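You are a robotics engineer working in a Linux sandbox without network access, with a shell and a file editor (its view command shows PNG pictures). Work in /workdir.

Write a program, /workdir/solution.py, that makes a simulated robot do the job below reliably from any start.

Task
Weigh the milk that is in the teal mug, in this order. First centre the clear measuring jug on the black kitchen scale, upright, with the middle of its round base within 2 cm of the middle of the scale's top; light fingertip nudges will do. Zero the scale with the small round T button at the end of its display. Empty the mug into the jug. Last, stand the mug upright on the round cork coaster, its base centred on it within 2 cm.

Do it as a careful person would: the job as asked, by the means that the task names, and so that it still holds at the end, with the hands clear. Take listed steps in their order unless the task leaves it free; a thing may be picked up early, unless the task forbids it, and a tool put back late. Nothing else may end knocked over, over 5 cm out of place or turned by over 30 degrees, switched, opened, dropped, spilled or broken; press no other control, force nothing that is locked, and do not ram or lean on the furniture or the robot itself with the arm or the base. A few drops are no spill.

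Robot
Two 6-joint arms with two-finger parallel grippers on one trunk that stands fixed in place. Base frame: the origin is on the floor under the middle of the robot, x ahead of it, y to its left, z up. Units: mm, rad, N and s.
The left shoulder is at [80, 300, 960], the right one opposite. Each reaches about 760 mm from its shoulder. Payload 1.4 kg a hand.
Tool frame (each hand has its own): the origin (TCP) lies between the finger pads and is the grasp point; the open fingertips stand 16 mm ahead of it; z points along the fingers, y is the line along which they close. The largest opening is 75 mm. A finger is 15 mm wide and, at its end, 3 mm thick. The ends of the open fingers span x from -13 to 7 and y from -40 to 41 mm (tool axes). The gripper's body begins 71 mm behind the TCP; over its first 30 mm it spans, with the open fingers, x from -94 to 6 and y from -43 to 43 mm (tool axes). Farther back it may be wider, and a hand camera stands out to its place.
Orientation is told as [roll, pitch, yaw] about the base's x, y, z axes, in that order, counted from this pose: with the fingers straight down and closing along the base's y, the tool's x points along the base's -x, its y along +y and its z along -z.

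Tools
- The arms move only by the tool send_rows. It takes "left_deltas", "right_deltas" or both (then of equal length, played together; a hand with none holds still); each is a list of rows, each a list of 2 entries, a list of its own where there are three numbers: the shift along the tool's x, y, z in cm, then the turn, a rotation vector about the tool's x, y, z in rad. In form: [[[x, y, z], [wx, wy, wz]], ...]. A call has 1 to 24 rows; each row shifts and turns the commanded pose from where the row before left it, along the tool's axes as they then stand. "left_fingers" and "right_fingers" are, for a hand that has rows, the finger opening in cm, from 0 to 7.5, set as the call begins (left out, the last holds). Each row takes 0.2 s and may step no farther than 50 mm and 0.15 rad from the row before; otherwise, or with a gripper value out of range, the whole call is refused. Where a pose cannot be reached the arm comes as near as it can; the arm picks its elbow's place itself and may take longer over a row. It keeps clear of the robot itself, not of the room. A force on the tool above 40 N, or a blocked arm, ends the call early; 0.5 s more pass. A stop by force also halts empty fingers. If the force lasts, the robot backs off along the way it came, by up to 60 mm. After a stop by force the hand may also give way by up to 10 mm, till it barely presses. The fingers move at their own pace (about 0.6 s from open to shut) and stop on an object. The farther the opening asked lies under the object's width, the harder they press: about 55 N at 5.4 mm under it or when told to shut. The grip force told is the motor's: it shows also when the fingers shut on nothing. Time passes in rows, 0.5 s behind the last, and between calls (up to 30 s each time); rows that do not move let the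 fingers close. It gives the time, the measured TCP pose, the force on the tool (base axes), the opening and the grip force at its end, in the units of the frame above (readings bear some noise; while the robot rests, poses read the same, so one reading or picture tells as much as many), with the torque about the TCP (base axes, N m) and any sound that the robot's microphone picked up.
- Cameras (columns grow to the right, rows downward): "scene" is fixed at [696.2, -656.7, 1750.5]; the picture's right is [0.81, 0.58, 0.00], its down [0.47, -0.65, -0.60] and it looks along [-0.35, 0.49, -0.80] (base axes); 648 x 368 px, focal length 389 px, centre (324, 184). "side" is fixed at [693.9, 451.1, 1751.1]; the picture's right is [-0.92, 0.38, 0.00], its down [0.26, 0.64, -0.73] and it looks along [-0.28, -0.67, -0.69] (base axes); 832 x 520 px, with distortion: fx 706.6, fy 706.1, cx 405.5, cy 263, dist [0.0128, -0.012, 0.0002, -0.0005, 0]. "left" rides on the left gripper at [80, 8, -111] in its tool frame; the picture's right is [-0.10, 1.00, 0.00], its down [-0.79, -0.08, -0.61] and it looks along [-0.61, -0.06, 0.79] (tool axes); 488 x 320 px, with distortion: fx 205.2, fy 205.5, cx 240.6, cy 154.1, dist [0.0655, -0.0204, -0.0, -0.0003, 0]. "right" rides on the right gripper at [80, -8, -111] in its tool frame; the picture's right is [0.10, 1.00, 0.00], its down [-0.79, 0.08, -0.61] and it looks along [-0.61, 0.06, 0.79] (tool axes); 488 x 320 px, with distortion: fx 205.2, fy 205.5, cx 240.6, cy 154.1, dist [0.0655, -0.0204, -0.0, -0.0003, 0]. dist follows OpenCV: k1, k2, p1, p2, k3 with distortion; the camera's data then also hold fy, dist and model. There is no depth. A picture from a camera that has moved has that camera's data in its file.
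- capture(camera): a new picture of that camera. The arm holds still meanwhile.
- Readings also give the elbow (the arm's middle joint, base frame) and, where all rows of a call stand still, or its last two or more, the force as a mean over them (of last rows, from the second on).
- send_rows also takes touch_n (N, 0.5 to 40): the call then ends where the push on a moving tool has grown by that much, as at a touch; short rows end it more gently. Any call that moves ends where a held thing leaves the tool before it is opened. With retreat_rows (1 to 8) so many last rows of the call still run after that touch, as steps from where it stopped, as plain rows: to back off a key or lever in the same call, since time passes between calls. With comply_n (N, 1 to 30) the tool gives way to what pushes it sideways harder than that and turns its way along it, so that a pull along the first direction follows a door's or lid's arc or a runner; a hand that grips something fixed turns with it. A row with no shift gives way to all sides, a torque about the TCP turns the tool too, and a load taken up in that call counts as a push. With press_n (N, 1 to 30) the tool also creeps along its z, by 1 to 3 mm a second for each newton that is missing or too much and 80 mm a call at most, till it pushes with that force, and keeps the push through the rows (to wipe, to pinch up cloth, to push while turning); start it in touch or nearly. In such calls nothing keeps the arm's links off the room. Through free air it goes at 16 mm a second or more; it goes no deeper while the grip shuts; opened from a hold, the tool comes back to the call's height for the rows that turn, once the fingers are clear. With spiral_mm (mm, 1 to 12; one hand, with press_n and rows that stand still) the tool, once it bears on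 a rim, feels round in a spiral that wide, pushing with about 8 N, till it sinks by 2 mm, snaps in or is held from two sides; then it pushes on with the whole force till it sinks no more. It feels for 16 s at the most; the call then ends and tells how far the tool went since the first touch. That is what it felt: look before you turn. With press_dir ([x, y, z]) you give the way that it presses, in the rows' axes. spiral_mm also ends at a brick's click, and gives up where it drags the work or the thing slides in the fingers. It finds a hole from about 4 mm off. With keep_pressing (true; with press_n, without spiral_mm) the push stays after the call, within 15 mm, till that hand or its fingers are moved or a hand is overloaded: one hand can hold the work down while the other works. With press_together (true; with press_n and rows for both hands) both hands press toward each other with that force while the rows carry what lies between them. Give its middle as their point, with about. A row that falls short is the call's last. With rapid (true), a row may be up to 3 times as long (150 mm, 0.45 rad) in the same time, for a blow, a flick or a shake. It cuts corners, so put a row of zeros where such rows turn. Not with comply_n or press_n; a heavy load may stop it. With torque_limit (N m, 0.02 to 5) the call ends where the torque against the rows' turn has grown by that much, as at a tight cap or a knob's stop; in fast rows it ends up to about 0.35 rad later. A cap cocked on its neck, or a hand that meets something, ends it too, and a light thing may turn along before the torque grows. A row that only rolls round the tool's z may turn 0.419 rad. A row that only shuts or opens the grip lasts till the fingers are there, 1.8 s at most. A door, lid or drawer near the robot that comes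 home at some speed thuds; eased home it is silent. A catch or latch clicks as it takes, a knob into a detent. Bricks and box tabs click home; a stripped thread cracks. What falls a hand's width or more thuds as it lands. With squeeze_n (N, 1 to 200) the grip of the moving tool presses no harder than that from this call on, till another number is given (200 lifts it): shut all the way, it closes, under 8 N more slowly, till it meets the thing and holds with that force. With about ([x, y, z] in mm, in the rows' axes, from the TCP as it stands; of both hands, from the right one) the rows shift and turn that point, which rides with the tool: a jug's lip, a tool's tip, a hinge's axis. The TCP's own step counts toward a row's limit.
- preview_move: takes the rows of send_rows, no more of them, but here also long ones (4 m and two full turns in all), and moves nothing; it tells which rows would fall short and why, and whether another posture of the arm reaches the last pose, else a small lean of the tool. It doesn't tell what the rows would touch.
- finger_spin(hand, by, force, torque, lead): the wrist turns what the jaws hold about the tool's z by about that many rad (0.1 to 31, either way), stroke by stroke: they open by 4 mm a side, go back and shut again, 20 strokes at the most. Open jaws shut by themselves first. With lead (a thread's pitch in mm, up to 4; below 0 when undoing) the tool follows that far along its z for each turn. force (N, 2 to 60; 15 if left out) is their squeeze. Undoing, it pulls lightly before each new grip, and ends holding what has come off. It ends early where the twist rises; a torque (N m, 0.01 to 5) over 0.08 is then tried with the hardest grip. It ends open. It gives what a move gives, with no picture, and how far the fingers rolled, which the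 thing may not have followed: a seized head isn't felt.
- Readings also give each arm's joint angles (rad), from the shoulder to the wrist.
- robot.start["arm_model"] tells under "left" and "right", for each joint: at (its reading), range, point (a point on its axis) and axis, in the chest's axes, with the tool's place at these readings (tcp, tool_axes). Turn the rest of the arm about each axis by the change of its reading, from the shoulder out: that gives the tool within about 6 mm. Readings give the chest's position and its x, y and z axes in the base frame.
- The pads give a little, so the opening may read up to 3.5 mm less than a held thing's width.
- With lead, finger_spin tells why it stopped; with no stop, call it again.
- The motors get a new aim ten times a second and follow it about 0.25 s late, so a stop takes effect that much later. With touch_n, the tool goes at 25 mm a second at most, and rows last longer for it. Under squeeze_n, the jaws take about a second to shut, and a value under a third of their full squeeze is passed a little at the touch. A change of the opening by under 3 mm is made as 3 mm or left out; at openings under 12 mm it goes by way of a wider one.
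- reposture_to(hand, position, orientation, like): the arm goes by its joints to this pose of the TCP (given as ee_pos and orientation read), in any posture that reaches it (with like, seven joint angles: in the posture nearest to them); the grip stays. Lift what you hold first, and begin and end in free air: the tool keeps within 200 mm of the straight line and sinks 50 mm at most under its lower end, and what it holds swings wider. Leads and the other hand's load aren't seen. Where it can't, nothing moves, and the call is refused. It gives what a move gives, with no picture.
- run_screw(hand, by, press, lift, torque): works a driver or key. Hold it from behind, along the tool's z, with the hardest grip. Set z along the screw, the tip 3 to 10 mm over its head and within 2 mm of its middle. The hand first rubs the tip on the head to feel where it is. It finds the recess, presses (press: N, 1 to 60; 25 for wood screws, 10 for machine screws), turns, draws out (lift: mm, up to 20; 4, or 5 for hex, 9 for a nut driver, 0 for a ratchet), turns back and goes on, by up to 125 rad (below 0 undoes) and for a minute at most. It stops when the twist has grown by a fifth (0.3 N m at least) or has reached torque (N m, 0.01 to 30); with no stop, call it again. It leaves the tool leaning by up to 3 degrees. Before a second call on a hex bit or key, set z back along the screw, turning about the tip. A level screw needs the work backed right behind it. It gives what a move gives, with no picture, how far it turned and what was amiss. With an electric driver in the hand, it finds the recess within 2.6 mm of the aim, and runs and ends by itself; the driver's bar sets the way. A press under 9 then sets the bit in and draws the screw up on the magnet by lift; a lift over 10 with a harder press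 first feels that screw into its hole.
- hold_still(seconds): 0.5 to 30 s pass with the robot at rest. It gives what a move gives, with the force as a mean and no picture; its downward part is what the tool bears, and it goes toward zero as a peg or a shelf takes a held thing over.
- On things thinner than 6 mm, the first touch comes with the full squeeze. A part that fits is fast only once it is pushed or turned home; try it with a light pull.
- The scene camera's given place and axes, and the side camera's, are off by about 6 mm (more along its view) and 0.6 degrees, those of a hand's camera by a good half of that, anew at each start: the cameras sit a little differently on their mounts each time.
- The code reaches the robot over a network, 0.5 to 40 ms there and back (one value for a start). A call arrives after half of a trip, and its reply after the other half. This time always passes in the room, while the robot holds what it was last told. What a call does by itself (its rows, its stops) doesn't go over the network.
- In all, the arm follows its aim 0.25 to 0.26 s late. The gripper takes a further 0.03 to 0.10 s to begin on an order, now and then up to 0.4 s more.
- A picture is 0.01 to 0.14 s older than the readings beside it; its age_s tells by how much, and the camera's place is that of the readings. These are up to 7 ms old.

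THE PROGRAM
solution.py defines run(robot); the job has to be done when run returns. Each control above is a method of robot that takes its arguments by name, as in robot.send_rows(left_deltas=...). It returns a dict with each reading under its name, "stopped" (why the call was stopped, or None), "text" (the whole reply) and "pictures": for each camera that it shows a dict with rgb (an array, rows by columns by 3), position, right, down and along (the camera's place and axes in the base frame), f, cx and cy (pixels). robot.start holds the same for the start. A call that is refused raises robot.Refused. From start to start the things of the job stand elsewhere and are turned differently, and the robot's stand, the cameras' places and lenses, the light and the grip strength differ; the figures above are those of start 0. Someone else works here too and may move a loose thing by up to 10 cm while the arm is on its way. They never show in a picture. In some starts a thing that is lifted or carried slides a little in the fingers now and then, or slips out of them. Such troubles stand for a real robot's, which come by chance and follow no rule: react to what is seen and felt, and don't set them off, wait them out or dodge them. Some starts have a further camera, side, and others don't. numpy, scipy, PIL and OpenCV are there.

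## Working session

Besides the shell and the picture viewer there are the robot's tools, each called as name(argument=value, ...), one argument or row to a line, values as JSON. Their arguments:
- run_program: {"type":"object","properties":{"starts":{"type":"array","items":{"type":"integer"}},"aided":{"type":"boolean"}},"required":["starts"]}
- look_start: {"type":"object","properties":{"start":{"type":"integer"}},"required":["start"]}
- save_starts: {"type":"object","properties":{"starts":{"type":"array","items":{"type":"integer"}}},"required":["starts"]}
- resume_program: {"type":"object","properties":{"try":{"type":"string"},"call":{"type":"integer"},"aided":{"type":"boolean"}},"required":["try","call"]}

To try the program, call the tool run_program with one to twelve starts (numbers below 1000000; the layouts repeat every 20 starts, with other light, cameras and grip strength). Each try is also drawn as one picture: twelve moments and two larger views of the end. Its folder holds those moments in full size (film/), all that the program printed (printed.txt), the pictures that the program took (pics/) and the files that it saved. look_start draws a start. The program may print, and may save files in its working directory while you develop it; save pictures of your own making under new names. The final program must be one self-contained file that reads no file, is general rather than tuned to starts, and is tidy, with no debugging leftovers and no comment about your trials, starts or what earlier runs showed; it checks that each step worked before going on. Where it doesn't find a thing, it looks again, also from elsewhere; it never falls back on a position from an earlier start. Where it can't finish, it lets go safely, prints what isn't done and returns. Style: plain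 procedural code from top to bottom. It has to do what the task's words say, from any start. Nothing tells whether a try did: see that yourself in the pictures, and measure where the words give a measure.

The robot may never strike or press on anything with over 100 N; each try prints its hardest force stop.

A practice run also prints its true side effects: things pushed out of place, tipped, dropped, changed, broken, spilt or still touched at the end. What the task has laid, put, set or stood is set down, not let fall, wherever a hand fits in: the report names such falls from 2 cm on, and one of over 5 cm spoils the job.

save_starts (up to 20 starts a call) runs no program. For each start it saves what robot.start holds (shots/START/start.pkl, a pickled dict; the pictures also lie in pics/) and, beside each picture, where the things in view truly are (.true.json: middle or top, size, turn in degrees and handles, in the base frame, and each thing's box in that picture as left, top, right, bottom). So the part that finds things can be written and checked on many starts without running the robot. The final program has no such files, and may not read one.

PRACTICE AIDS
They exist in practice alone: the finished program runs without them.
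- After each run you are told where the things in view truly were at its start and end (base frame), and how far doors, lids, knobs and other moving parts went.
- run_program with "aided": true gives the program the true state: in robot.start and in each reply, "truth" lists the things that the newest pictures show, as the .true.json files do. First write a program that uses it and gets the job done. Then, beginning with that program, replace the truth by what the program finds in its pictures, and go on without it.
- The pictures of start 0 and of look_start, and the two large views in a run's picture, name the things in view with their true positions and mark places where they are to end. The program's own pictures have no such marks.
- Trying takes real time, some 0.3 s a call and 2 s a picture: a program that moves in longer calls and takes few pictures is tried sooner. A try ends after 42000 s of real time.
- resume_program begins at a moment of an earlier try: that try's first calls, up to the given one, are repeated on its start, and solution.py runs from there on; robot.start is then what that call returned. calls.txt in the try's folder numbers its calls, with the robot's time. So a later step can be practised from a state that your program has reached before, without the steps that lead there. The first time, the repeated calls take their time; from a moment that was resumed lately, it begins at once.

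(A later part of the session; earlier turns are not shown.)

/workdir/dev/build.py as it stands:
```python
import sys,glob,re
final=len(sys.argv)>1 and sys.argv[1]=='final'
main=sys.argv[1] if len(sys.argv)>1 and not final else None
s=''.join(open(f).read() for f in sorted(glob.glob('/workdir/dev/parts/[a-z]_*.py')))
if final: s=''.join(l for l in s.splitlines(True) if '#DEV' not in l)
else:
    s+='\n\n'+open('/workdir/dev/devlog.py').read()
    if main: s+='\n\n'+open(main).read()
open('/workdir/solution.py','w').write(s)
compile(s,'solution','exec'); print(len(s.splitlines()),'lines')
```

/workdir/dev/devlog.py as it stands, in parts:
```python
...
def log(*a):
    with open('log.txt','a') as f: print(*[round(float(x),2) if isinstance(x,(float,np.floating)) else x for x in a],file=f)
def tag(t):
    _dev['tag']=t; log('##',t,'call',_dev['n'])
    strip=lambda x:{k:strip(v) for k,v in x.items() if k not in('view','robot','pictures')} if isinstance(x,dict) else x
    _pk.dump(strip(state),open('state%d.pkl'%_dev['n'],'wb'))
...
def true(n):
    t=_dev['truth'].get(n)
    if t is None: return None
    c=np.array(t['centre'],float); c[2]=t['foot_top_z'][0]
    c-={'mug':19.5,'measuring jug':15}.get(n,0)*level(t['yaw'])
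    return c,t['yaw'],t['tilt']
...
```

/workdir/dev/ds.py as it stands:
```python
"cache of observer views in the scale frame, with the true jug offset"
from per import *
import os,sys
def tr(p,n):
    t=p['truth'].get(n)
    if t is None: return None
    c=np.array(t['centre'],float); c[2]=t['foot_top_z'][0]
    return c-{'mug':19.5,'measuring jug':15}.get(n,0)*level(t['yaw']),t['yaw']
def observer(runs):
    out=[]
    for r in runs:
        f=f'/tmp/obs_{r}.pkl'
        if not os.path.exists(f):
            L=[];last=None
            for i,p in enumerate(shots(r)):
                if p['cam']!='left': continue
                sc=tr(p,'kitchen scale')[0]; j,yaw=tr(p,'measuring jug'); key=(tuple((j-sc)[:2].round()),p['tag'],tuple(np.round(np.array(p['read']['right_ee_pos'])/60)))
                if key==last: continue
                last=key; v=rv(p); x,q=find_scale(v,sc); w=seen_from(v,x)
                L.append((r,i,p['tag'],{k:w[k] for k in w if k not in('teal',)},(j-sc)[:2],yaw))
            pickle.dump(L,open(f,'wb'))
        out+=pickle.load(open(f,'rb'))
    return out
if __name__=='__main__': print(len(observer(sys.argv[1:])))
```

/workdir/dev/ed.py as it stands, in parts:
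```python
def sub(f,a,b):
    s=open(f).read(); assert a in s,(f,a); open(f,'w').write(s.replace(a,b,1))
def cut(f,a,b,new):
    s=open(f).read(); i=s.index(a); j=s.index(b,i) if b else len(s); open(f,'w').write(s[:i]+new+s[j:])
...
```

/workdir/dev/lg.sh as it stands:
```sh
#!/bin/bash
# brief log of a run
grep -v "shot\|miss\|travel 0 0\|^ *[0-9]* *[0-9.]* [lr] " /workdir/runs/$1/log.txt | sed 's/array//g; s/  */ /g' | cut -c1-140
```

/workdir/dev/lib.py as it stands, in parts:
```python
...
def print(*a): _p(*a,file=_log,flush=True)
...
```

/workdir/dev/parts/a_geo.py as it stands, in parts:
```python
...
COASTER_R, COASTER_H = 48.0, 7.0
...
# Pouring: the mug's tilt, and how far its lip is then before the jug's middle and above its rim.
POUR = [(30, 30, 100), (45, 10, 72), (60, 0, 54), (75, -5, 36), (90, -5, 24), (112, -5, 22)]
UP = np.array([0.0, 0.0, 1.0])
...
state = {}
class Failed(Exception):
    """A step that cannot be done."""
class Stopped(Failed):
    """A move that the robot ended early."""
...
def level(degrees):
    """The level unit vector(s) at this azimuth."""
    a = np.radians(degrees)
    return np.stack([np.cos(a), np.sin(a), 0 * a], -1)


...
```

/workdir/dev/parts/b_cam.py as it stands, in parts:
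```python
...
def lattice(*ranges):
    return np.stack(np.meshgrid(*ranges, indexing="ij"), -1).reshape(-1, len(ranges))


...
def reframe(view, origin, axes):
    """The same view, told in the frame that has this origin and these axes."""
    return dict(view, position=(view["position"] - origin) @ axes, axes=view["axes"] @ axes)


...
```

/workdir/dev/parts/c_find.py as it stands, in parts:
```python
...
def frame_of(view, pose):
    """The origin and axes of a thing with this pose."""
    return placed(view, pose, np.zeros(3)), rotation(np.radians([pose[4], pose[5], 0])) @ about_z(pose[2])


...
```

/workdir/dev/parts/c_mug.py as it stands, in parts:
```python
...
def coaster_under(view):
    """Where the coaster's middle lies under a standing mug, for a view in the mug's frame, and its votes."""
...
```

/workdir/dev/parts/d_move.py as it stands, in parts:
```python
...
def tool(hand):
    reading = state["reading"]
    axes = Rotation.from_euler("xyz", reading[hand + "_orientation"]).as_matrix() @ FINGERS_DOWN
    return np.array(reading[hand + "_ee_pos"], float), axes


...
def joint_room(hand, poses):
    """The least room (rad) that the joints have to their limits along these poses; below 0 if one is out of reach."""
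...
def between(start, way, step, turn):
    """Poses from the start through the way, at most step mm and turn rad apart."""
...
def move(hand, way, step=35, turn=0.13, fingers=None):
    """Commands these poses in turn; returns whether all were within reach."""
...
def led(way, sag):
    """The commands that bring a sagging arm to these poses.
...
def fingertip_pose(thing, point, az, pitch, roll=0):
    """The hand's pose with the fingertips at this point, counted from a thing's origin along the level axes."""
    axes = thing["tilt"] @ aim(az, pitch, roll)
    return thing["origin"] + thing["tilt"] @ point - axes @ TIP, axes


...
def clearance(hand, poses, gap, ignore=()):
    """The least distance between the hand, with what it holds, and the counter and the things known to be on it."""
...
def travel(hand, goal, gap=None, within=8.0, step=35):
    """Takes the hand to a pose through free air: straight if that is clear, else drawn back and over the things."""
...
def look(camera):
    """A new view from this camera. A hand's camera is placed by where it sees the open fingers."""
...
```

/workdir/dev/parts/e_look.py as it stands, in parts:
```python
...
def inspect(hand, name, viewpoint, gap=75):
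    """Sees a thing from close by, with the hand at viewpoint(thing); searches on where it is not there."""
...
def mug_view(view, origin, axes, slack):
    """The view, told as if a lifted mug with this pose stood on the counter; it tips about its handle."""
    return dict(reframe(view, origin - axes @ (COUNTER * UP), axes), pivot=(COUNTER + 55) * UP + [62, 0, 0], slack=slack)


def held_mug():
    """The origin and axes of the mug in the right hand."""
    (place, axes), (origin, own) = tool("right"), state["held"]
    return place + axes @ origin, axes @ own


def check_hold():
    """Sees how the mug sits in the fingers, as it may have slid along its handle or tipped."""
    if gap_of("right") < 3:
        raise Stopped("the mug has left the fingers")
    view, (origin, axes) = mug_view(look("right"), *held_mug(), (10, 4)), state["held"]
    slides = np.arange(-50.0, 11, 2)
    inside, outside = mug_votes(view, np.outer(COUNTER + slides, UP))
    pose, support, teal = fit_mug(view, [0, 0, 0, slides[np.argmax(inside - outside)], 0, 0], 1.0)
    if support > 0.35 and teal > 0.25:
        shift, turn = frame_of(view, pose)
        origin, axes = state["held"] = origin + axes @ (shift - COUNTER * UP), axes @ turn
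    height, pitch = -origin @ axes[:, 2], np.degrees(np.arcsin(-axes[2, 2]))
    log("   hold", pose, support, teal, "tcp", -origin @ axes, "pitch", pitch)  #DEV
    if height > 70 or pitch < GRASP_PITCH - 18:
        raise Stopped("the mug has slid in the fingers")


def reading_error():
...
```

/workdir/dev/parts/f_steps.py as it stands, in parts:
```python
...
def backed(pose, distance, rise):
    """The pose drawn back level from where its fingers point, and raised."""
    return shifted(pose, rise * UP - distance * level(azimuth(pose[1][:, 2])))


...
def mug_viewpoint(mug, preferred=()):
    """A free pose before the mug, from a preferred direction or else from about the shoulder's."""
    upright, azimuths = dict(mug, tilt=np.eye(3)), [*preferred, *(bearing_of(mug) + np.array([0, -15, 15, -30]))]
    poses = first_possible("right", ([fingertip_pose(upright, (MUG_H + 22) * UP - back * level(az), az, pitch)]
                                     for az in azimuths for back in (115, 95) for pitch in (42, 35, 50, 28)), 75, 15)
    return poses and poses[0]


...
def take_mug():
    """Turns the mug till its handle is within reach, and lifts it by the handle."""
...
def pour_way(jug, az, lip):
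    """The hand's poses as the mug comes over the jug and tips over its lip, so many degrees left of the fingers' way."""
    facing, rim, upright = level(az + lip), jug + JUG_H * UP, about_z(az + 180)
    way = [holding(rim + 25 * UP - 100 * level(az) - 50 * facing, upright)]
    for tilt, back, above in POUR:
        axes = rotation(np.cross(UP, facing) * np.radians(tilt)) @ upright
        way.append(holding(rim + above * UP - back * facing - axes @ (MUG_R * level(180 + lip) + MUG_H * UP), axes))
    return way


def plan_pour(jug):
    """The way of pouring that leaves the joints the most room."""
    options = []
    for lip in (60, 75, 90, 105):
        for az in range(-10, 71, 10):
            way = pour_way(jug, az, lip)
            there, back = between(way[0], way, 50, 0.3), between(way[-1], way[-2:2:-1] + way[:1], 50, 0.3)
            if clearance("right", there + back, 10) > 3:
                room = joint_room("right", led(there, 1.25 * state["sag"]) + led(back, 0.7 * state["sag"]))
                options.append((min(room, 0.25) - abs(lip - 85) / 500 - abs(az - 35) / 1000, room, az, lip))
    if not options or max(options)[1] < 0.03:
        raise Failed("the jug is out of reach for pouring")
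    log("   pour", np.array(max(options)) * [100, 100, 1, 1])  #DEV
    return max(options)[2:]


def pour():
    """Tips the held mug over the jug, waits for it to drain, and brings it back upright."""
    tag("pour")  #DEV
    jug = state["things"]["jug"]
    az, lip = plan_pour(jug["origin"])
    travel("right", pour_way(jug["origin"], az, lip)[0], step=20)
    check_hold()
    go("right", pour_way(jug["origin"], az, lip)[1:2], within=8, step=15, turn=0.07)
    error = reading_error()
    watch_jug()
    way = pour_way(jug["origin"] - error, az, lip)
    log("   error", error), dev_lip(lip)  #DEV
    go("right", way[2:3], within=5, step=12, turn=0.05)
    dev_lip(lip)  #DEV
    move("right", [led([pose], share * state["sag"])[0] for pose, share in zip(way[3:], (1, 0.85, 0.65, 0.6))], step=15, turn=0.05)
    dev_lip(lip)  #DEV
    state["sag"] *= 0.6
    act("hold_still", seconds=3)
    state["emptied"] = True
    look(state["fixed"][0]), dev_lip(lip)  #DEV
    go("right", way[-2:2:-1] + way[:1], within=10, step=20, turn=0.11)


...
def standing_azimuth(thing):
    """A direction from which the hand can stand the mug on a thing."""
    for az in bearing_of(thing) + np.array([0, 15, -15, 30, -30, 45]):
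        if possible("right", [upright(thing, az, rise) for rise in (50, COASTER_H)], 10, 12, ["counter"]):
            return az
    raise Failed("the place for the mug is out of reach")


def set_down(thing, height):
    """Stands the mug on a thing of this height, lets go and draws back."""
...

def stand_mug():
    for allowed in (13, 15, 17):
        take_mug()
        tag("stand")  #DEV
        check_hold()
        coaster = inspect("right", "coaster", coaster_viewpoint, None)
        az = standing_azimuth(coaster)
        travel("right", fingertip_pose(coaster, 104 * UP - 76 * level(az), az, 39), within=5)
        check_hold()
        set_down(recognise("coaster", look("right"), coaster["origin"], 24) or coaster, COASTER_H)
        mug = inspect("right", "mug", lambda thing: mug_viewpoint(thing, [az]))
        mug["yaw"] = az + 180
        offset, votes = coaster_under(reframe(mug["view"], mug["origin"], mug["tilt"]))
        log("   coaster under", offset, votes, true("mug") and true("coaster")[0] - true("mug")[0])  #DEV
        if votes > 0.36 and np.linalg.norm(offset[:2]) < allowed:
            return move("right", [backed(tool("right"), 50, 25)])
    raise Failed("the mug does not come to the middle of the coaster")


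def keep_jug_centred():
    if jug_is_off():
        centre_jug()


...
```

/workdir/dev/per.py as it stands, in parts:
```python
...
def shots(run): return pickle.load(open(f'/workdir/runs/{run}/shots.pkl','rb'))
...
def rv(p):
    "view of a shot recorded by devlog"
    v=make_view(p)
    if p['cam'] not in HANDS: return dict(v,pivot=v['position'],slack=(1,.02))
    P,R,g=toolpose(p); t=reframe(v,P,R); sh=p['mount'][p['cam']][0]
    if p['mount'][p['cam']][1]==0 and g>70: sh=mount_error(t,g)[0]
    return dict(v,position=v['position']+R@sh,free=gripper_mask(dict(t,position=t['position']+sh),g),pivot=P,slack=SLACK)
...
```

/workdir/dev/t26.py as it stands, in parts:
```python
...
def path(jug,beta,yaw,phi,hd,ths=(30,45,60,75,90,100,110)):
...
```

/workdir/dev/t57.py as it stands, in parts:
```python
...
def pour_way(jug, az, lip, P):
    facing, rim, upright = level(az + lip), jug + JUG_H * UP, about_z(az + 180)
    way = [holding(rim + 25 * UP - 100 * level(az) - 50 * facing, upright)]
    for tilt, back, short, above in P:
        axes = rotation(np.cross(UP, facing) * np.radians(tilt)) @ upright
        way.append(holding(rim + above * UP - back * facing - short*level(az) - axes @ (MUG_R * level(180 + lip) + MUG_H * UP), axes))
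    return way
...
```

```bash
cd /workdir/dev; cat > t58.py <<'E'
from ds import *
import re
for r in sorted(os.listdir('/workdir/runs')):
    if not r[:3] in('010','011','012','014') or not os.path.exists(f'/workdir/runs/{r}/log.txt'): continue
    L=open(f'/workdir/runs/{r}/log.txt').read().splitlines(); S=shots(r); st=False; seq=[]
    for i,l in enumerate(L):
        if l.startswith('##'): st='stand' in l; seq=[]
        if st and 'see coaster' in l and 'shot' in L[i-1] and 'right' in L[i-1]:
            seq.append((int(L[i-1].split()[1]),np.array(re.findall(r'\[(.*?)\]',l)[0].split(),float)))
        if st and l.strip().startswith('over') and len(seq)>=2:
            (a,pa),(b,pb)=seq[-2:]
            o,A=frame_of(rv(S[a]),pa); v=rv(S[b]); t=tr(S[b],'coaster')[0]
            off,votes=coaster_under(reframe(v,o+A@(UP*COASTER_H),A))
            riv=[coaster_under(reframe(v,o+A@(UP*COASTER_H+d),A)) for d in 75*level(np.arange(0,360,60.))]
            ob=frame_of(v,pb)[0]
            print(r,a,b,'first',o-t,'second',ob-t,'under',off,round(votes,2),'absent',[round(float(q),2) for x,q in riv if np.linalg.norm(x[:2])<20])
E
OMP_NUM_THREADS=1 python t58.py; for r in ../runs/01[0124]_*; do echo $r $(grep "  left (\|  over (" $r/log.txt | sed 's/array//g; s/  */ /g' | tail -2) $(grep "coaster under" $r/log.txt|tail -1); done
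```

```text
010_start0 58 60 first [ 4.  -6.1  8.6] second [ 3.2 -5.6  7.5] under [-3.  0. -1.] 0.62 absent []
011_start8 34 36 first [ 5.   3.5 -0.9] second [ 5.7  3.5 -1.2] under [ 1.5  0.  -1. ] 0.51 absent []
012_start1 81 82 first [153.2  54.  -17.8] second [310.4 131.6 -23. ] under [39.  13.5 -1. ] 0.29 absent []
012_start12 49 51 first [-6.  -5.4 10.6] second [-4.2 -6.7  9.7] under [ 0.  0. -1.] 0.48 absent []
012_start23 33 35 first [-5.6  0.  -4.2] second [-5.3  2.2 -3. ] under [ 4.5  0.  -1. ] 0.63 absent []
012_start35 49 50 first [-9.4 -1.2 -2. ] second [1.3 4.2 1. ] under [19.5 -1.5 -1. ] 0.63 absent []
014_start1 33 35 first [5.8 0.3 9.6] second [ 27.3 -19.9 -14.6] under [ 0. -3. -1.] 0.49 absent []
014_start1 45 47 first [ 6.7  3.  10.6] second [ 1.5 -0.9 12.5] under [-1.5 -4.5 -1. ] 0.54 absent []
014_start12 37 39 first [ 0.6 -4.8 13.9] second [-2.1 -7.8  8.5] under [-7.5  0.  -1. ] 0.56 absent []
014_start13 32 34 first [ 3.  -3.9 10.9] second [ 34.5 -30.3 -19.4] under [ 0.  0. -1.] 0.64 absent []
014_start26 34 36 first [-9.1  1.2 -6.7] second [-0.7  3.3 -6.7] under [ 7.5  1.5 -1. ] 0.55 absent []
014_start4 33 35 first [ 0.2 -0.9  4.1] second [ 20.2 -20.1 -26.2] under [ 9.  -7.5 -1. ] 0.33 absent [0.26]
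014_start9 34 36 first [ 0.1 -6.7  6.3] second [-5.  -6.9  0.9] under [-9.  3. -1.] 0.57 absent []
../runs/010_start0 over (([ 462.3, -452.7, 944. ]), 160.0, 2) (([ 455., -448., 920.]), -10.0, 0) left (([ 464.3, -454.7, 927. ]), 160.0, 0)
../runs/011_start10
../runs/011_start15
../runs/011_start6
../runs/011_start8 over (([ 490. , -399.4, 943. ]), 167.0, 0) (([ 483., -403., 920.]), 96.0, 0) left (([ 516.1, -394.1, 927. ]), 168.0, 0)
../runs/012_start1 over (([ 501.5, -284.7, 942. ]), -179.0, 1) (([ 473., -484., 920.]), 83.0, 0) left (([ 502.5, -284.3, 920. ]), -178.0, 0)
../runs/012_start12 over (([ 458.4, -538.6, 947. ]), 147.0, 2) (([ 464., -541., 920.]), 103.0, 0) left (([ 458.4, -538.6, 927. ]), 147.0, 0)
../runs/012_start23 over (([ 434.5, -541.3, 943. ]), 148.0, 2) (([ 434., -539., 920.]), -17.0, 0) left (([ 436.5, -542.3, 927. ]), 148.0, 0)
../runs/012_start26
../runs/012_start30
../runs/012_start35 over (([ 389.5, -462.5, 942. ]), 154.0, 1) (([ 396., -468., 920.]), -121.0, 0) left (([ 391.4, -463.9, 927. ]), 153.0, 0)
../runs/014_start1 over (([ 483.5, -478.5, 942. ]), 154.0, 3) (([ 477., -479., 920.]), 87.0, 0) left (([ 480.5, -478.5, 927. ]), 154.0, 0) coaster under [-4.5 0. -1. ] 0.54 [-3.5 -0.5 -7. ]
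../runs/014_start12 over (([ 465.2, -546.9, 940. ]), 146.0, 2) (([ 464., -541., 920.]), 103.0, 0) left (([ 469.2, -550.9, 927. ]), 146.0, 0) coaster under [-6. 9. -1.] 0.6 [-5.2 9.9 -7. ]
../runs/014_start13 over (([ 520.8, -422. , 945. ]), 165.0, 0) (([ 516., -420., 920.]), -158.0, 0) left (([ 523.8, -423. , 927. ]), 165.0, 0) coaster under [-7.5 3. -1. ] 0.61 [-7.8 3. -7. ]
../runs/014_start26 over (([ 505.4, -360. , 937. ]), 174.0, 4) (([ 509., -360., 920.]), 5.0, 0) left (([ 505.4, -361. , 927. ]), 174.0, 0) coaster under [-3. 0. -1.] 0.43 [ 3.6 1. -7. ]
../runs/014_start30 over (([ 697.6, -370.7, 930. ]), 143.0, 1) (([ 523., -317., 920.]), 133.0, 0) left (([ 700.6, -369.7, 920. ]), 143.0, 0)
../runs/014_start4 over (([ 470.4, -456.3, 926. ]), 161.0, 5) (([ 473., -458., 920.]), -106.0, 0) left (([ 478.4, -460.3, 927. ]), 161.0, 0) coaster under [-7.5 3. -1. ] 0.6 [-5.4 2.3 -7. ]
../runs/014_start9 over (([ 510.3, -453.7, 940. ]), 160.0, 1) (([ 511., -451., 920.]), -76.0, 0) left (([ 515.3, -456.7, 927. ]), 160.0, 0) coaster under [-3. 4.5 -1. ] 0.61 [-4.3 5.7 -7. ]
```

```bash
cd /workdir/dev; cat ed.py; python - <<'E'
from ed import *
sub(A,"POUR = [(30, 30, 100), (45, 10, 72),","POUR = [(30, 36, 100), (45, 12, 72),")
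sub(F,"rim + above * UP - back * facing - axes @","rim + above * UP - back * level(az + lip / 2) - axes @")
cut(F,"def plan_pour(jug):","def pour():",'''def plan_pour(jug):
    """The way of pouring that leaves the joints the most room, with as much in hand for the sag as can be had."""
    for share in (1.25, 0.8, 0.3):
        options = []
        for az, lip in lattice(np.arange(-10, 71, 10), [75, 90, 105]):
            way = pour_way(jug, az, lip)
            there, back = between(way[0], way, 50, 0.3), between(way[-1], way[-2:2:-1] + way[:1], 50, 0.3)
            if clearance("right", there + back, 10) > 3:
                room = joint_room("right", led(there, share * state["sag"]) + led(back, 0.55 * share * state["sag"]))
                if room > 0.03:
                    options.append((min(room, 0.25) - abs(lip - 85) / 500 - abs(az - 35) / 1000, az, lip))
        if options:
            log("   pour", share, np.array(max(options)) * [100, 1, 1])  #DEV
            return max(options)[1:]
    raise Failed("the jug is out of reach for pouring")


''')
cut(F,"def stand_mug():","def keep_jug_centred",'''def approach_coaster():
    """Brings the held mug before the coaster, and returns the coaster as seen from there."""
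    for _ in range(3):
        coaster = inspect("right", "coaster", coaster_viewpoint, None)
        az = standing_azimuth(coaster)
        travel("right", fingertip_pose(coaster, 104 * UP - 76 * level(az), az, 39), within=5)
        offset, votes = coaster_under(reframe(check_hold(), coaster["origin"] + COASTER_H * UP, coaster["tilt"]))
        log("   coaster again", offset, votes)  #DEV
        if votes > 0.3 and np.linalg.norm(offset[:2]) < 25:
            return dict(coaster, origin=coaster["origin"] + offset * [0.6, 0.6, 0] - 3 * level(az))
    return coaster


def stand_mug():
    for allowed in (13, 15, 17):
        take_mug()
        tag("stand")  #DEV
        check_hold()
        set_down(approach_coaster(), COASTER_H)
        yaw = state["things"]["mug"]["yaw"]
        mug = inspect("right", "mug", lambda thing: mug_viewpoint(thing, [yaw - 180]))
        mug["yaw"] = yaw
        offset, votes = coaster_under(reframe(mug["view"], mug["origin"], mug["tilt"]))
        log("   coaster under", offset, votes, true("mug") and true("coaster")[0] - true("mug")[0])  #DEV
        if votes > 0.36 and np.linalg.norm(offset[:2]) < allowed:
            move("right", [backed(tool("right"), 50, 25)])
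            return
    raise Failed("the mug does not come to the middle of the coaster")


''')
sub(E,'''    """Sees how the mug sits in the fingers, as it may have slid along its handle or tipped."""''','''    """Sees how the mug sits in the fingers, as it may have slid along its handle or tipped; returns the view."""''')
sub(E,'''    view, (origin, axes) = mug_view(look("right"), *held_mug(), (10, 4)), state["held"]''','''    sight, (origin, axes) = look("right"), state["held"]
    view = mug_view(sight, *held_mug(), (10, 4))''')
sub(E,'''        raise Stopped("the mug has slid in the fingers")
''','''        raise Stopped("the mug has slid in the fingers")
    return sight
''')
E
python build.py; OMP_NUM_THREADS=1 python t38.py | sed 's/.*pour/pour/' | cut -c1-60
```

```text
def sub(f,a,b):
    s=open(f).read(); assert a in s,(f,a); open(f,'w').write(s.replace(a,b,1))
def cut(f,a,b,new):
    s=open(f).read(); i=s.index(a); j=s.index(b,i) if b else len(s); open(f,'w').write(s[:i]+new+s[j:])
A,B,C,J,M,D,E,F=['/workdir/dev/parts/'+n for n in('a_geo.py','b_cam.py','c_find.py','c_jug.py','c_mug.py','d_move.py','e_look.py','f_steps.py')]
1379 lines
pour 60 90 0.17 14 stand 105 50 59 0 47 0.96
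pour 60 90 0.17 14 stand 105 50 59 0 47 1.04
pour 60 90 0.17 14 stand 105 50 59 0 47 1.04
pour 50 90 0.14 14 stand 105 50 59 0 47 1.01
pour 60 90 0.17 14 stand 105 50 59 0 47 1.01
pour 50 90 0.18 14 stand 105 50 59 0 47 0.86
pour 40 105 0.22 12 stand 105 50 59 0 47 1.04
pour 50 90 0.12 14 stand 105 44 66 0 47 0.93
pour 70 90 0.22 14 stand 105 50 59 0 47 0.99
pour 60 90 0.17 14 stand 105 50 59 0 47 1.1
pour 40 105 0.22 12 stand 105 50 59 0 47 1.06
pour 60 90 0.17 14 stand 105 50 27 0 47 1.03
pour 60 90 0.17 14 stand 105 50 59 0 47 1.09
pour 60 90 0.17 14 stand 105 50 59 0 47 1.09
pour 60 90 0.17 14 stand 105 50 59 0 47 1.07
pour 50 90 0.18 14 stand 105 50 59 0 47 0.87
pour 70 90 0.22 14 stand 105 50 59 0 47 1.14
pour 60 90 0.17 14 stand 105 50 59 0 47 1.14
pour 60 90 0.2 14 stand 105 50 59 0 47 1.01
pour 60 90 0.17 14 stand 105 50 59 0 47 1.15
```

run_program(
  starts=[50,42,45,47,51,54],
  aided=true,
)

```text
start 50: the program ran to its end; ended at 24 s after 17 calls; force stops 0; side effects: none; picture: runs/015_start50/film.png
truly, at the start (base frame, mm): measuring jug middle [688.0, -30.0, 1010.0], turned 90.0 degrees; kitchen scale middle [650.0, 0.0, 929.0], turned -90.0 degrees; kitchen scale tare button middle [564.0, -55.0, 939.0], slid to -0.0 (shut 0.0, open 2.0); mug middle [700.0, -359.0, 968.0], turned 90.0 degrees; coaster middle [523.0, -317.0, 923.0], turned 133.0 degrees; linen cabinet top drawer middle [732.0, -410.0, 774.0], slid to 0.0 (shut 0.0, open 385.0); baking cabinet drawer middle [732.0, 435.0, 774.0], slid to 0.0 (shut 0.0, open 385.0); jerky pouch middle [615.0, -655.0, 1020.0], turned -180.0 degrees
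truly, at the end (base frame, mm): measuring jug middle [688.0, -30.0, 1010.0], turned 90.0 degrees; kitchen scale middle [650.0, 0.0, 929.0], turned -90.0 degrees; kitchen scale tare button middle [564.0, -55.0, 939.0], slid to -0.0 (shut 0.0, open 2.0); mug middle [700.0, -359.0, 968.0], turned 90.0 degrees; coaster middle [523.0, -317.0, 923.0], turned 133.0 degrees; sponge middle [810.0, 110.0, 934.0]
truly, parts that move: kitchen scale tare button slides from 0 (shut) to 2 (open) mm: -0 at the start, -0 to -0 on the way, -0 at the end; linen cabinet top drawer slides from 0 (shut) to 385 (open) mm: 0 at the start, 0 to 0 on the way, 0 at the end; baking cabinet drawer slides from 0 (shut) to 385 (open) mm: 0 at the start, 0 to 0 on the way, 0 at the end
Not done: centre the jug on the scale; zero the scale; empty the mug into the jug; stand the mug on the coaster; check that the jug is still centred (the jug is out of reach).

start 42: the program ran to its end; ended at 120 s after 104 calls; force stops 0; side effects: lake mug tipped; spilled 119 ml or g; something was spilt; picture: runs/015_start42/film.png
truly, at the start (base frame, mm): measuring jug middle [538.0, -80.0, 1010.0], turned 90.0 degrees; kitchen scale middle [500.0, -50.0, 929.0], turned -90.0 degrees; kitchen scale tare button middle [414.0, -105.0, 939.0], slid to -0.0 (shut 0.0, open 2.0); mug middle [573.0, -248.0, 968.0], turned 90.0 degrees; coaster middle [478.0, -478.0, 923.0], turned -180.0 degrees; jerky pouch middle [465.0, -705.0, 1020.0], turned -180.0 degrees; mints pouch middle [450.0, -750.0, 1017.0], turned -180.0 degrees; wooden catch-all bowl middle [465.0, -750.0, 970.0], turned 90.0 degrees; baking cabinet drawer middle [582.0, 385.0, 774.0], slid to 0.0 (shut 0.0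, open 385.0); trail mix pouch middle [485.0, -795.0, 1035.0], turned -180.0 degrees; linen cabinet top drawer middle [582.0, -460.0, 774.0], slid to 0.0 (shut 0.0, open 385.0); sponge middle [660.0, 60.0, 934.0]
truly, at the end (base frame, mm): measuring jug middle [495.0, -38.0, 1010.0], turned 106.0 degrees; kitchen scale middle [500.0, -50.0, 929.0], turned -90.0 degrees; kitchen scale tare button middle [414.0, -105.0, 939.0], slid to -0.0 (shut 0.0, open 2.0); mug middle [444.0, -282.0, 950.0], turned 119.0 degrees; coaster middle [478.0, -478.0, 923.0], turned -180.0 degrees; sponge middle [660.0, 60.0, 934.0]
truly, parts that move: kitchen scale tare button slides from 0 (shut) to 2 (open) mm: -0 at the start, -0 to -0 on the way, -0 at the end; baking cabinet drawer slides from 0 (shut) to 385 (open) mm: 0 at the start, 0 to 0 on the way, 0 at the end; linen cabinet top drawer slides from 0 (shut) to 385 (open) mm: 0 at the start, 0 to 0 on the way, 0 at the end
Trying again: the right arm was stopped: stopped in row 4 (right hand): the held thing left the tool; the commanded pose is now the measured one.
Not done: empty the mug into the jug; stand the mug on the coaster; check that the jug is still centred (the mug is not to be found within reach).

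start 45: the program ran to its end; ended at 161 s after 131 calls; force stops 0; side effects: none; picture: runs/015_start45/film.png
truly, at the start (base frame, mm): measuring jug middle [538.0, -180.0, 1010.0], turned 90.0 degrees; kitchen scale middle [500.0, -150.0, 929.0], turned -90.0 degrees; kitchen scale tare button middle [414.0, -205.0, 939.0], slid to -0.0 (shut 0.0, open 2.0); mug middle [535.0, -419.0, 968.0], turned 90.0 degrees; coaster middle [379.0, -484.0, 923.0], turned -42.0 degrees; baking cabinet drawer middle [582.0, 285.0, 774.0], slid to 0.0 (shut 0.0, open 385.0); jerky pouch middle [465.0, -805.0, 1020.0], turned -180.0 degrees; mints pouch middle [450.0, -850.0, 1017.0], turned -180.0 degrees; linen cabinet top drawer middle [582.0, -560.0, 774.0], slid to 0.0 (shut 0.0, open 385.0)
truly, at the end (base frame, mm): measuring jug middle [500.0, -136.0, 1010.0], turned 96.0 degrees; kitchen scale middle [500.0, -150.0, 929.0], turned -90.0 degrees; kitchen scale tare button middle [414.0, -205.0, 939.0], slid to -0.0 (shut 0.0, open 2.0); mug middle [371.0, -476.0, 975.0], turned 154.0 degrees; coaster middle [379.0, -484.0, 923.0], turned -42.0 degrees; sponge middle [660.0, -40.0, 934.0]
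truly, parts that move: kitchen scale tare button slides from 0 (shut) to 2 (open) mm: -0 at the start, -0 to 0.6 on the way, -0 at the end; baking cabinet drawer slides from 0 (shut) to 385 (open) mm: 0 at the start, 0 to 0 on the way, 0 at the end; linen cabinet top drawer slides from 0 (shut) to 385 (open) mm: 0 at the start, 0 to 0 on the way, 0 at the end

start 47: the program ran to its end; ended at 136 s after 103 calls; force stops 0; side effects: none; picture: runs/015_start47/film.png
truly, at the start (base frame, mm): measuring jug middle [638.0, -80.0, 1010.0], turned 90.0 degrees; kitchen scale middle [600.0, -50.0, 929.0], turned -90.0 degrees; kitchen scale tare button middle [514.0, -105.0, 939.0], slid to -0.0 (shut 0.0, open 2.0); mug middle [554.0, -281.0, 968.0], turned 90.0 degrees; coaster middle [688.0, -449.0, 923.0], turned -150.0 degrees; baking cabinet drawer middle [682.0, 385.0, 774.0], slid to 0.0 (shut 0.0, open 385.0); linen cabinet top drawer middle [682.0, -460.0, 774.0], slid to 0.0 (shut 0.0, open 385.0)
truly, at the end (base frame, mm): measuring jug middle [599.0, -33.0, 1010.0], turned 100.0 degrees; kitchen scale middle [600.0, -50.0, 929.0], turned -90.0 degrees; kitchen scale tare button middle [514.0, -105.0, 939.0], slid to -0.0 (shut 0.0, open 2.0); mug middle [681.0, -447.0, 974.0], turned 170.0 degrees; coaster middle [688.0, -449.0, 923.0], turned -150.0 degrees; jerky pouch middle [565.0, -705.0, 1020.0], turned -180.0 degrees; mints pouch middle [550.0, -750.0, 1017.0], turned -180.0 degrees; sponge middle [760.0, 60.0, 934.0]; wooden catch-all bowl middle [565.0, -750.0, 970.0], turned 90.0 degrees; trail mix pouch middle [585.0, -795.0, 1035.0], turned -180.0 degrees; bowl middle [850.0, -180.0, 951.0], turned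 90.0 degrees; candle lid middle [860.0, -695.0, 1028.0], turned -170.0 degrees
truly, parts that move: kitchen scale tare button slides from 0 (shut) to 2 (open) mm: -0 at the start, -0 to 0.6 on the way, -0 at the end; baking cabinet drawer slides from 0 (shut) to 385 (open) mm: 0 at the start, 0 to 0 on the way, 0 at the end; linen cabinet top drawer slides from 0 (shut) to 385 (open) mm: 0 at the start, 0 to 0 on the way, 0 at the end

start 51: the program ran to its end; ended at 166 s after 139 calls; force stops 0; side effects: none; picture: runs/015_start51/film.png
truly, at the start (base frame, mm): measuring jug middle [538.0, -80.0, 1010.0], turned 90.0 degrees; kitchen scale middle [500.0, -50.0, 929.0], turned -90.0 degrees; kitchen scale tare button middle [414.0, -105.0, 939.0], slid to -0.0 (shut 0.0, open 2.0); mug middle [614.0, -324.0, 968.0], turned 90.0 degrees; coaster middle [509.0, -286.0, 923.0], turned 92.0 degrees; jerky pouch middle [465.0, -705.0, 1020.0], turned -180.0 degrees; mints pouch middle [450.0, -750.0, 1017.0], turned -180.0 degrees; wooden catch-all bowl middle [465.0, -750.0, 970.0], turned 90.0 degrees; baking cabinet drawer middle [582.0, 385.0, 774.0], slid to 0.0 (shut 0.0, open 385.0); trail mix pouch middle [485.0, -795.0, 1035.0], turned -180.0 degrees; linen cabinet top drawer middle [582.0, -460.0, 774.0], slid to 0.0 (shut 0.0, open 385.0); sponge middle [660.0, 60.0, 934.0]
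truly, at the end (base frame, mm): measuring jug middle [497.0, -36.0, 1010.0], turned 102.0 degrees; kitchen scale middle [500.0, -50.0, 929.0], turned -90.0 degrees; kitchen scale tare button middle [414.0, -105.0, 939.0], slid to -0.0 (shut 0.0, open 2.0); mug middle [501.0, -288.0, 975.0], turned -178.0 degrees; coaster middle [509.0, -286.0, 923.0], turned 92.0 degrees; sponge middle [660.0, 60.0, 934.0]; linen cabinet top drawer middle [582.0, -460.0, 774.0], slid to 0.0 (shut 0.0, open 385.0); jerky pouch middle [465.0, -705.0, 1020.0], turned -180.0 degrees; bowl middle [750.0, -180.0, 951.0], turned 90.0 degrees
truly, parts that move: kitchen scale tare button slides from 0 (shut) to 2 (open) mm: -0 at the start, -0 to 1.7 on the way, -0 at the end; baking cabinet drawer slides from 0 (shut) to 385 (open) mm: 0 at the start, 0 to 0 on the way, 0 at the end; linen cabinet top drawer slides from 0 (shut) to 385 (open) mm: 0 at the start, 0 to 0 on the way, 0 at the end

start 54: the program ran to its end; ended at 215 s after 154 calls; force stops 0; side effects: measuring jug tipped; measuring jug on the floor; spilled 120 ml or g; something was spilt; picture: runs/015_start54/film.png
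truly, at the start (base frame, mm): measuring jug middle [538.0, -80.0, 1010.0], turned 90.0 degrees; kitchen scale middle [500.0, -50.0, 929.0], turned -90.0 degrees; kitchen scale tare button middle [414.0, -105.0, 939.0], slid to -0.0 (shut 0.0, open 2.0); mug middle [603.0, -310.0, 968.0], turned 90.0 degrees; coaster middle [499.0, -453.0, 923.0], turned -128.0 degrees; jerky pouch middle [465.0, -705.0, 1020.0], turned -180.0 degrees; mints pouch middle [450.0, -750.0, 1017.0], turned -180.0 degrees; wooden catch-all bowl middle [465.0, -750.0, 970.0], turned 90.0 degrees; baking cabinet drawer middle [582.0, 385.0, 774.0], slid to 0.0 (shut 0.0, open 385.0); trail mix pouch middle [485.0, -795.0, 1035.0], turned -180.0 degrees; linen cabinet top drawer middle [582.0, -460.0, 774.0], slid to 0.0 (shut 0.0, open 385.0); sponge middle [660.0, 60.0, 934.0]
truly, at the end (base frame, mm): kitchen scale middle [500.0, -50.0, 929.0], turned -90.0 degrees; mug middle [557.0, -317.0, 968.0], turned -179.0 degrees; coaster middle [499.0, -453.0, 923.0], turned -128.0 degrees; linen cabinet top drawer middle [582.0, -460.0, 774.0], slid to 0.0 (shut 0.0, open 385.0); bowl middle [750.0, -180.0, 951.0], turned 90.0 degrees; sponge middle [660.0, 60.0, 934.0]; jerky pouch middle [465.0, -705.0, 1020.0], turned -180.0 degrees; spoon middle [771.0, -40.0, 923.0], turned 98.0 degrees; mints pouch middle [450.0, -750.0, 1017.0], turned -180.0 degrees; wooden catch-all bowl middle [465.0, -750.0, 970.0], turned 90.0 degrees; pepper jar cap middle [875.0, -320.0, 1008.0], turned 150.0 degrees; pepper jar middle [875.0, -320.0, 966.0], turned 150.0 degrees
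truly, parts that move: kitchen scale tare button slides from 0 (shut) to 2 (open) mm: -0 at the start, -0 to -0 on the way, -0 at the end; baking cabinet drawer slides from 0 (shut) to 385 (open) mm: 0 at the start, 0 to 0 on the way, 0 at the end; linen cabinet top drawer slides from 0 (shut) to 385 (open) mm: 0 at the start, 0 to 0 on the way, 0 at the end
Trying again: the right arm was stopped: stopped in row 3 (right hand): the held thing left the tool; the commanded pose is now the measured one.
Not done: empty the mug into the jug; stand the mug on the coaster; check that the jug is still centred (the scale is not to be found within reach).
```

```bash
cd /workdir/dev; ./lg.sh 015_start50 | tail -8; echo; sed -n '/at handle/,$p' ../runs/015_start42/log.txt | sed 's/array//g; s/  */ /g' | cut -c1-150 | grep -v "see scale\|fixed" | head -50
```

```text
 see coaster [ 521.1 -308. -0.1 -0.1 0. -0. ] 0.46 -true [-1.9 9. -0.1]
 see coaster [ 523.6 -320.7 0. -0.1 0. -0. ] 0.55 -true [ 0.6 -3.7 -0.1]
 see scale [659. 4.3 0.9 -3. 0.3 3.5] 0.92 -true [ -1.4 5.1 -14.5]
 see jug [ 39.8 -46.5 18. ] 0.69 0.43 true (([ 38., -45.]), 90.0, 0) digits 3
## slide jug call 10
 fixed [648.8 5.5 0.2 -1.2 0. -0. ] 0.95
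 fixed [653.2 -1.8 -0.4 -0.3 -0. -0. ] 0.85
 see scale [659.5 1.1 1.7 -3.6 0.7 1.6] 0.82 -true [ 6.1 2.7 -7.5]

 at handle (([ 573.1, -263.1, 920. ]), 168.0, 0)
 61 81.0 r [ 509.8 -243.8 995.6] e [0. 0. 0.] [0. 0. 0.] F [-4.5, -1.5, -0.1] g 10.0 52.6
 62 82.6 r [ 499.4 -246.2 1005.5] e [-14.3 -1.6 -45.4] [-1.2 8.4 0.5] F [-0.2, -0.5, -8.1] g 10.0 52.5
 miss [ 9. 3. 28.7] [ 11.4 -15.1 -2.1] sag [ 0. 0. 6. 0. -12. 0.]
 63 83.7 r [ 507.2 -244.4 1030.1] e [-13.5 -2. -50.7] [-2.1 9.3 1.1] F [3.1, 1.0, -7.7] g 10.0 52.8
 miss [1.2 1.2 4.1] [ 3.7 -2.5 -2.1] sag [ 0.5 1. 21.9 11.4 -27.1 -2.1]
 lifted (([ 569. , -261.4, 948. ]), 167.0, 2)
 shot 22 right
 hold [-2. -0.9 0. -2.4 0.5 -0.6] 0.67 0.39 tcp [59.8 0.9 57.9] pitch 29.38
 shot 23 left
 see jug [-1.8 -3.2 18. ] 0.59 0.33 true (([-0.9, -2.4]), 106.0, 0) digits 1
## pour call 65
 pour 1.25 [14.3 50. 90. ]
 travel 0 40
 !! stopped in row 4 (right hand): the held thing left the tool; the commanded pose is now the measured one []
 66 87.4 r [ 508.1 -236.1 1137. ] e [ 62. -24.7 -93.5] [ -2.8 -0.2 -52.6] F [0.9, -0.6, 0.0] g 0.0 40.5
 67 88.8 r [ 508. -235.8 1137. ] e [0. 0. 0.] [0. 0. 0.] F [-0.6, -1.0, -0.4] g 40.0 0.1
 68 89.9 r [ 506.1 -236.3 1187.2] e [-1.9 -0.5 2.2] [ 0.1 -0.3 0.1] F [-5.5, -1.9, -6.5] g 40.0 0.1
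 69 91.0 r [ 411.3 -231.8 1186.8] e [ 3.2 -0.3 1.8] [ 0.1 -0.3 0.1] F [2.9, -0.3, 3.6] g 40.0 0.0
## take mug call 69
 travel 0 0
 70 92.6 r [ 449.2 -254. 1051.7] e [-1.9 -1.1 1. ] [ 0.1 -0.2 -0. ] F [-0.2, 0.3, 1.5] g 75.1 0.1
 shot 24 right
 see mug [ 546. -258.7 -0. -7.9 -6.5 3.5] 0.4 -true [83.9 24.4 21.9]
 travel 0 0
 72 93.8 r [ 414.3 -280. 1037.8] e [ 1. 1.3 -0.8] [-0. 0.4 0.4] F [4.0, 1.9, 3.9] g 75.1 0.1
 shot 25 right
 see mug [ 548.3 -265.7 -0. -2. -1.8 2.6] 0.37 -true [89.2 29.6 25.6]
 handle 300 0.13 expected 177.52
 shot 26 side
 handle side 0.3 -0.19 300 0.13
 shot 27 scene
 handle scene 0.22 -0.09 300 0.13
 mug yaw 300.0 true (([ 453.5, -299.1, 886. ]), 119.0, 89)
## turn mug call 75
 plan 40.0 1 42 -50.0
 travel 0 0
 76 95.9 r [ 445.5 -348.7 1042.7] e [-2. 0.6 0.4] [-0.4 0.1 -0.1] F [-6.0, 3.5, -4.0] g 75.1 0.1
 shot 28 right
 see mug [ 510.4 -277.3 -0. -2.6 3.3 1.4] 0.35 -true [53.9 29. 34.2]
 shot 29 side
 see mug [ 392.4 -341.5 0. 0. 0. 0. ] 0.2 -true [-61.1 -42.5 34. ]
 shot 30 scene
 see mug [ 444.9 -278.9 0. 0.1 0. 0. ] 0.48 -true [-8.5 20.1 34.1]
 travel 0 0
 80 98.2 r [ 351.9 -359.2 1051.1] e [ 2.1 -0.4 0.4] [-0.5 0.4 -0.1] F [2.8, -0.1, 0.8] g 75.1 0.0
 shot 31 right
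 see mug [ 728.9 -179.7 -0. -5.9 2.3 12.2] 0.28 -true [238.7 126.2 -41.4]
 travel 0 0
 82 100.5 r [ 279.3 -301.4 1080.3] e [-0.8 -1.4 0.3] [ 0.1 -0.1 0. ] F [-2.0, -1.1, -5.6] g 75.1 0.1
```

```bash
cd /workdir/dev; sed -n '/at handle/,$p' ../runs/015_start54/log.txt | sed 's/array//g; s/  */ /g' | cut -c1-150 | grep -v "see scale\|fixed" | head -90
```

```text
 at handle (([ 609. , -317.4, 920. ]), 167.0, 0)
 75 93.7 r [ 550.2 -301.2 989.8] e [0. 0. 0.] [0. 0. 0.] F [-3.2, 0.1, -0.2] g 9.6 58.9
 76 95.2 r [ 542. -301.8 999.3] e [-14.3 1.4 -46.6] [-0.1 8. 0.2] F [1.8, -0.3, -6.8] g 9.6 58.9
 miss [ 9.5 -0.3 29.7] [ 6.6 -15.2 -0.8] sag [ 0. 0. 6. 0. -12. 0.]
 !! stopped in row 3 (right hand): the held thing left the tool; the commanded pose is now the measured one []
 77 96.5 r [ 560.8 -301.4 1062.6] e [ -3. 2.4 -13.9] [-0.1 2. 0.3] F [-0.6, 0.1, -1.8] g 0.0 44.8
 78 97.7 r [ 560.1 -300.7 1061.1] e [0. 0. 0.] [0. 0. 0.] F [0.3, 0.2, 0.2] g 40.0 0.0
 79 98.8 r [ 561.6 -301.1 1100.7] e [ 1.5 -0.4 -8.4] [-0. 0.4 -0.1] F [-0.6, 0.0, -2.9] g 40.0 0.2
 80 99.5 r [ 560. -299.9 1107.7] e [ 1.4 0.4 -9.8] [-0. 1.1 0.1] F [-2.1, -0.4, -5.4] g 40.0 0.2
 81 100.6 r [ 465.4 -279.5 1110.7] e [ 3. -0.3 1.6] [-0.1 -0.5 0.2] F [4.2, 0.8, 3.2] g 40.0 0.1
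## take mug call 81
 travel 0 0
 82 102.0 r [ 501.7 -311. 1052.8] e [-0.4 0.5 2.1] [ 0.1 -0.7 -0.2] F [-6.8, -0.2, -4.5] g 75.0 0.1
 shot 29 right
 see mug [ 580.7 -314.8 0. 11.7 0.3 -1.1] 0.78 -true [-1.1 -0.6 13.2]
 handle 0 0.0 expected 167.59
 shot 30 side
 handle side 0.93 0.73 169 0.02
 shot 31 scene
 handle scene 0.87 0.3 169 0.01
 mug yaw 168.0 true (([ 584.1, -313.7, 920. ]), 169.0, 0)
 travel 0 0
 86 103.5 r [ 459. -287.5 1012.2] e [ 1. 0.2 -1.5] [-0.1 0.7 0.3] F [5.6, 0.1, 2.4] g 75.0 0.1
 shot 32 right
 see mug [ 582.8 -313.6 -0. 12.6 0.6 -2. ] 0.82 -true [ 1.5 1. 16.8]
 handle 0 0.0 expected 168.0
 shot 33 side
 handle side 0.9 0.74 169 0.04
 shot 34 scene
 handle scene 0.83 0.31 168 0.11
 mug yaw 168.0 true (([ 584.1, -313.7, 920. ]), 169.0, 0)
 90 105.1 r [ 483.2 -292.2 998.9] e [0.3 0.2 4.6] [ 0.1 -0.3 -0.1] F [-0.7, -0.1, 1.8] g 50.0 0.1
 91 105.9 r [ 483.2 -291.9 993.6] e [0.5 0.6 3.9] [-0. -0.4 0. ] F [-2.5, -0.3, 1.4] g 50.0 0.1
 92 107.3 r [ 524.5 -301.2 988.7] e [-2.6 0.1 -1.6] [ 0.1 0.3 -0.2] F [-4.6, 0.5, -0.9] g 50.0 0.1
 93 108.0 r [ 527. -300.6 990.5] e [-2.6 0.7 -1.4] [-0.1 0.2 -0. ] F [-4.0, 0.2, 0.3] g 50.0 0.0
 at handle (([ 584.1, -313.7, 920. ]), 169.0, 0)
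 94 109.3 r [ 527.6 -301.3 991.7] e [0. 0. 0.] [0. 0. 0.] F [-3.1, 0.1, -0.1] g 10.0 59.1
 95 110.8 r [ 517.7 -301.6 1000.9] e [-14.6 0.7 -46.2] [-0. 8.2 0.2] F [2.5, 0.5, -6.3] g 10.0 58.9
 miss [ 9.4 0.3 29.4] [ 5.8 -16. -0.9] sag [ 0. 0. 6. 0. -12. 0.]
 96 112.0 r [ 522.5 -301.9 1025.1] e [-17.1 0.3 -52.4] [-0.5 10. 0.5] F [-3.3, -1.5, -8.4] g 10.0 58.9
 miss [4.6 0.6 5.2] [ 2.7 -5.8 -0.9] sag [ 1. -0.1 21.6 5.8 -28. -0.9]
 lifted (([ 576.2, -312.4, 943. ]), 170.0, 5)
 shot 35 right
 hold [ 2.1 -1.3 0. -1.9 0.5 -4.3] 0.67 0.48 tcp [55.8 1.3 57.7] pitch 25.73
 shot 36 left
 see jug [-3.2 0.8 18. ] 0.48 0.33 true (([-2.9, 0.3]), 102.0, 0) digits 1
## pour call 98
 pour 1.25 [20.5 70. 90. ]
 travel 60 0
 99 118.2 r [ 501.5 -183.8 1163.3] e [ 1.9 -6.8 -21.3] [-2.3 3.4 -2.2] F [-11.0, 2.4, -13.5] g 10.0 59.5
 miss [ -5.3 -3.2 -26.3] [-13.8 16.5 9.3] sag [ 1. -0.1 21.6 5.8 -28. -0.9]
 100 119.2 r [ 498. -185.9 1145. ] e [ 3.5 -6.4 -12.7] [-1.4 2.4 -1.8] F [10.3, -4.0, 4.4] g 10.0 59.0
 miss [-1.8 -1.1 -8. ] [ 1.9 4.1 -2. ] sag [ 0.8 1.7 10.3 -8. -11.5 8.4]
 101 119.9 r [ 497.1 -185.8 1144.4] e [ 4.2 -5.3 -5.3] [-0.8 0.5 -0.9] F [-1.7, 0.3, -2.4] g 10.0 59.0
 miss [-0.9 -1.2 -7.4] [ 5.5 4.4 -3.2] sag [-1.3 2.6 6. -6.2 -7.4 6.4]
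 shot 37 right
 hold [-0.8 -1.3 0. -2.8 -1.8 3.4] 0.7 0.61 tcp [56.5 2.5 60.2] pitch 29.17
 103 122.3 r [ 546.9 -125.8 1159.5] e [ 1.9 -5.8 1.9] [ 0.2 0.3 -0.9] F [1.8, -2.4, 3.5] g 10.0 59.0
 miss [ 0.5 -1.2 -14.6] [ 5.1 7.3 -3.4] sag [-1.3 2.6 6. -6.2 -7.4 6.4]
 104 123.0 r [ 549. -126.3 1158.9] e [ 3.4 -5.1 15.9] [ 0.5 -2.9 -0.8] F [-2.2, -2.4, 0.2] g 10.0 59.4
 miss [ -1.6 -0.7 -14. ] [ 8.2 7.5 -0.2] sag [ 0.1 4.4 -1.9 -1. -0.1 3. ]
 105 123.7 r [ 549.1 -126.3 1158. ] e [ 5.5 -4.3 28.7] [ 0.8 -5.9 -0.9] F [-3.2, -1.8, -0.1] g 10.0 59.7
 miss [ -1.7 -0.7 -13.1] [7.8 7. 0.2] sag [ 2.7 4.3 -9. 7.2 7.4 2.8]
 106 124.5 r [ 549.1 -126.3 1157.7] e [ 7.9 -3.5 41.1] [ 1.1 -8.3 -0.9] F [-3.2, -2.3, 4.3] g 10.0 59.1
 miss [ -1.7 -0.7 -12.8] [6.3 5.6 0.2] sag [ 5.3 3.9 -15.7 15. 14.4 3. ]
 shot 38 left
 shot 39 side
 shot 40 scene
 error [ 2.9 26.6 -35.3]
 error [ 6. 36.6 -38.6]
 shot 41 left
 see jug [17.5 13.2 18. ] 0.36 0.25 true (([18.5, 13.1]), 165.0, 4) digits 3
 error [ 7.9 26.7 -31.9]
 true lip [ 6.3 -23.2 76.8] tilt 33 true-believed [ 6.9 -5.1 -8.3] jug true-believed [ -3.6 -26.6 27. ]
 111 130.6 r [ 535.3 -120.2 1090.3] e [ -9. -5.9 -31. ] [-2. 6. -1.3] F [-2.0, 0.3, -4.6] g 10.0 59.2
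 miss [15.4 0.8 72.3] [-32.5 -38.8 1.7] sag [ 7. 3.5 -23.4 21.3 20. 3.2]
 !! None [('heard', 'click')]
 112 132.5 r [ 552.8 -118. 1135.6] e [ -2.8 -3.8 -59.7] [-2.5 10.7 -1.8] F [1.5, 1.4, -7.3] g 9.8 59.5
 miss [-2.1 -1.4 27. ] [-10.9 -12.5 1.4] sag [ 2.3 0.2 14.8 -11.2 -18.8 4.9]
 !! None [('heard', 'thud')]
 113 133.7 r [ 551.7 -119. 1159.3] e [ 0.6 -3.1 -63.6] [-2.6 11.1 -1.4] F [-0.3, 1.7, -7.2] g 9.8 59.1
 miss [-1. -0.4 3.3] [-1. -1.3 -1.4] sag [ -4.8 -2.8 30.2 -22. -31.2 6.3]
 true lip [ 216.1 11.2 1001.3] tilt 46 true-believed [ 5.3 -1.4 -13.4] jug true-believed [-213.2 -50. -914. ]
 114 139.0 r [ 507.1 -89.6 1161. ] e [ 9.4 1.4 -34.5] [-2. 7.3 -0.4] F [-0.1, -0.8, -0.6] g 9.6 59.0
 true lip [209.9 32.4 967.8] tilt 113 true-believed [ 10.7 1.9 -12.5] jug true-believed [-212. -52. -926.]
 shot 42 side
 true lip [209.9 32.4 966.8] tilt 113 true-believed [ 10.7 1.8 -13.2] jug true-believed [-212. -52. -926.]
 !! None [('right hand out of reach, approached as far as the arm can', "row 20 (row 20: the arm can't take that pose from this posture; short by 9.0 
 117 147.2 r [ 516.1 -193.2 1186.7] e [ 3.7 3.5 -19.3] [-4.2 -2.2 -2. ] F [-4.5, 1.0, -5.5] g 9.6 59.0
 miss [ -6.1 -8.8 -15.7] [25.9 7.6 2.4] sag [ -2.9 -1.7 18.1 -13.2 -18.7 3.8]
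```

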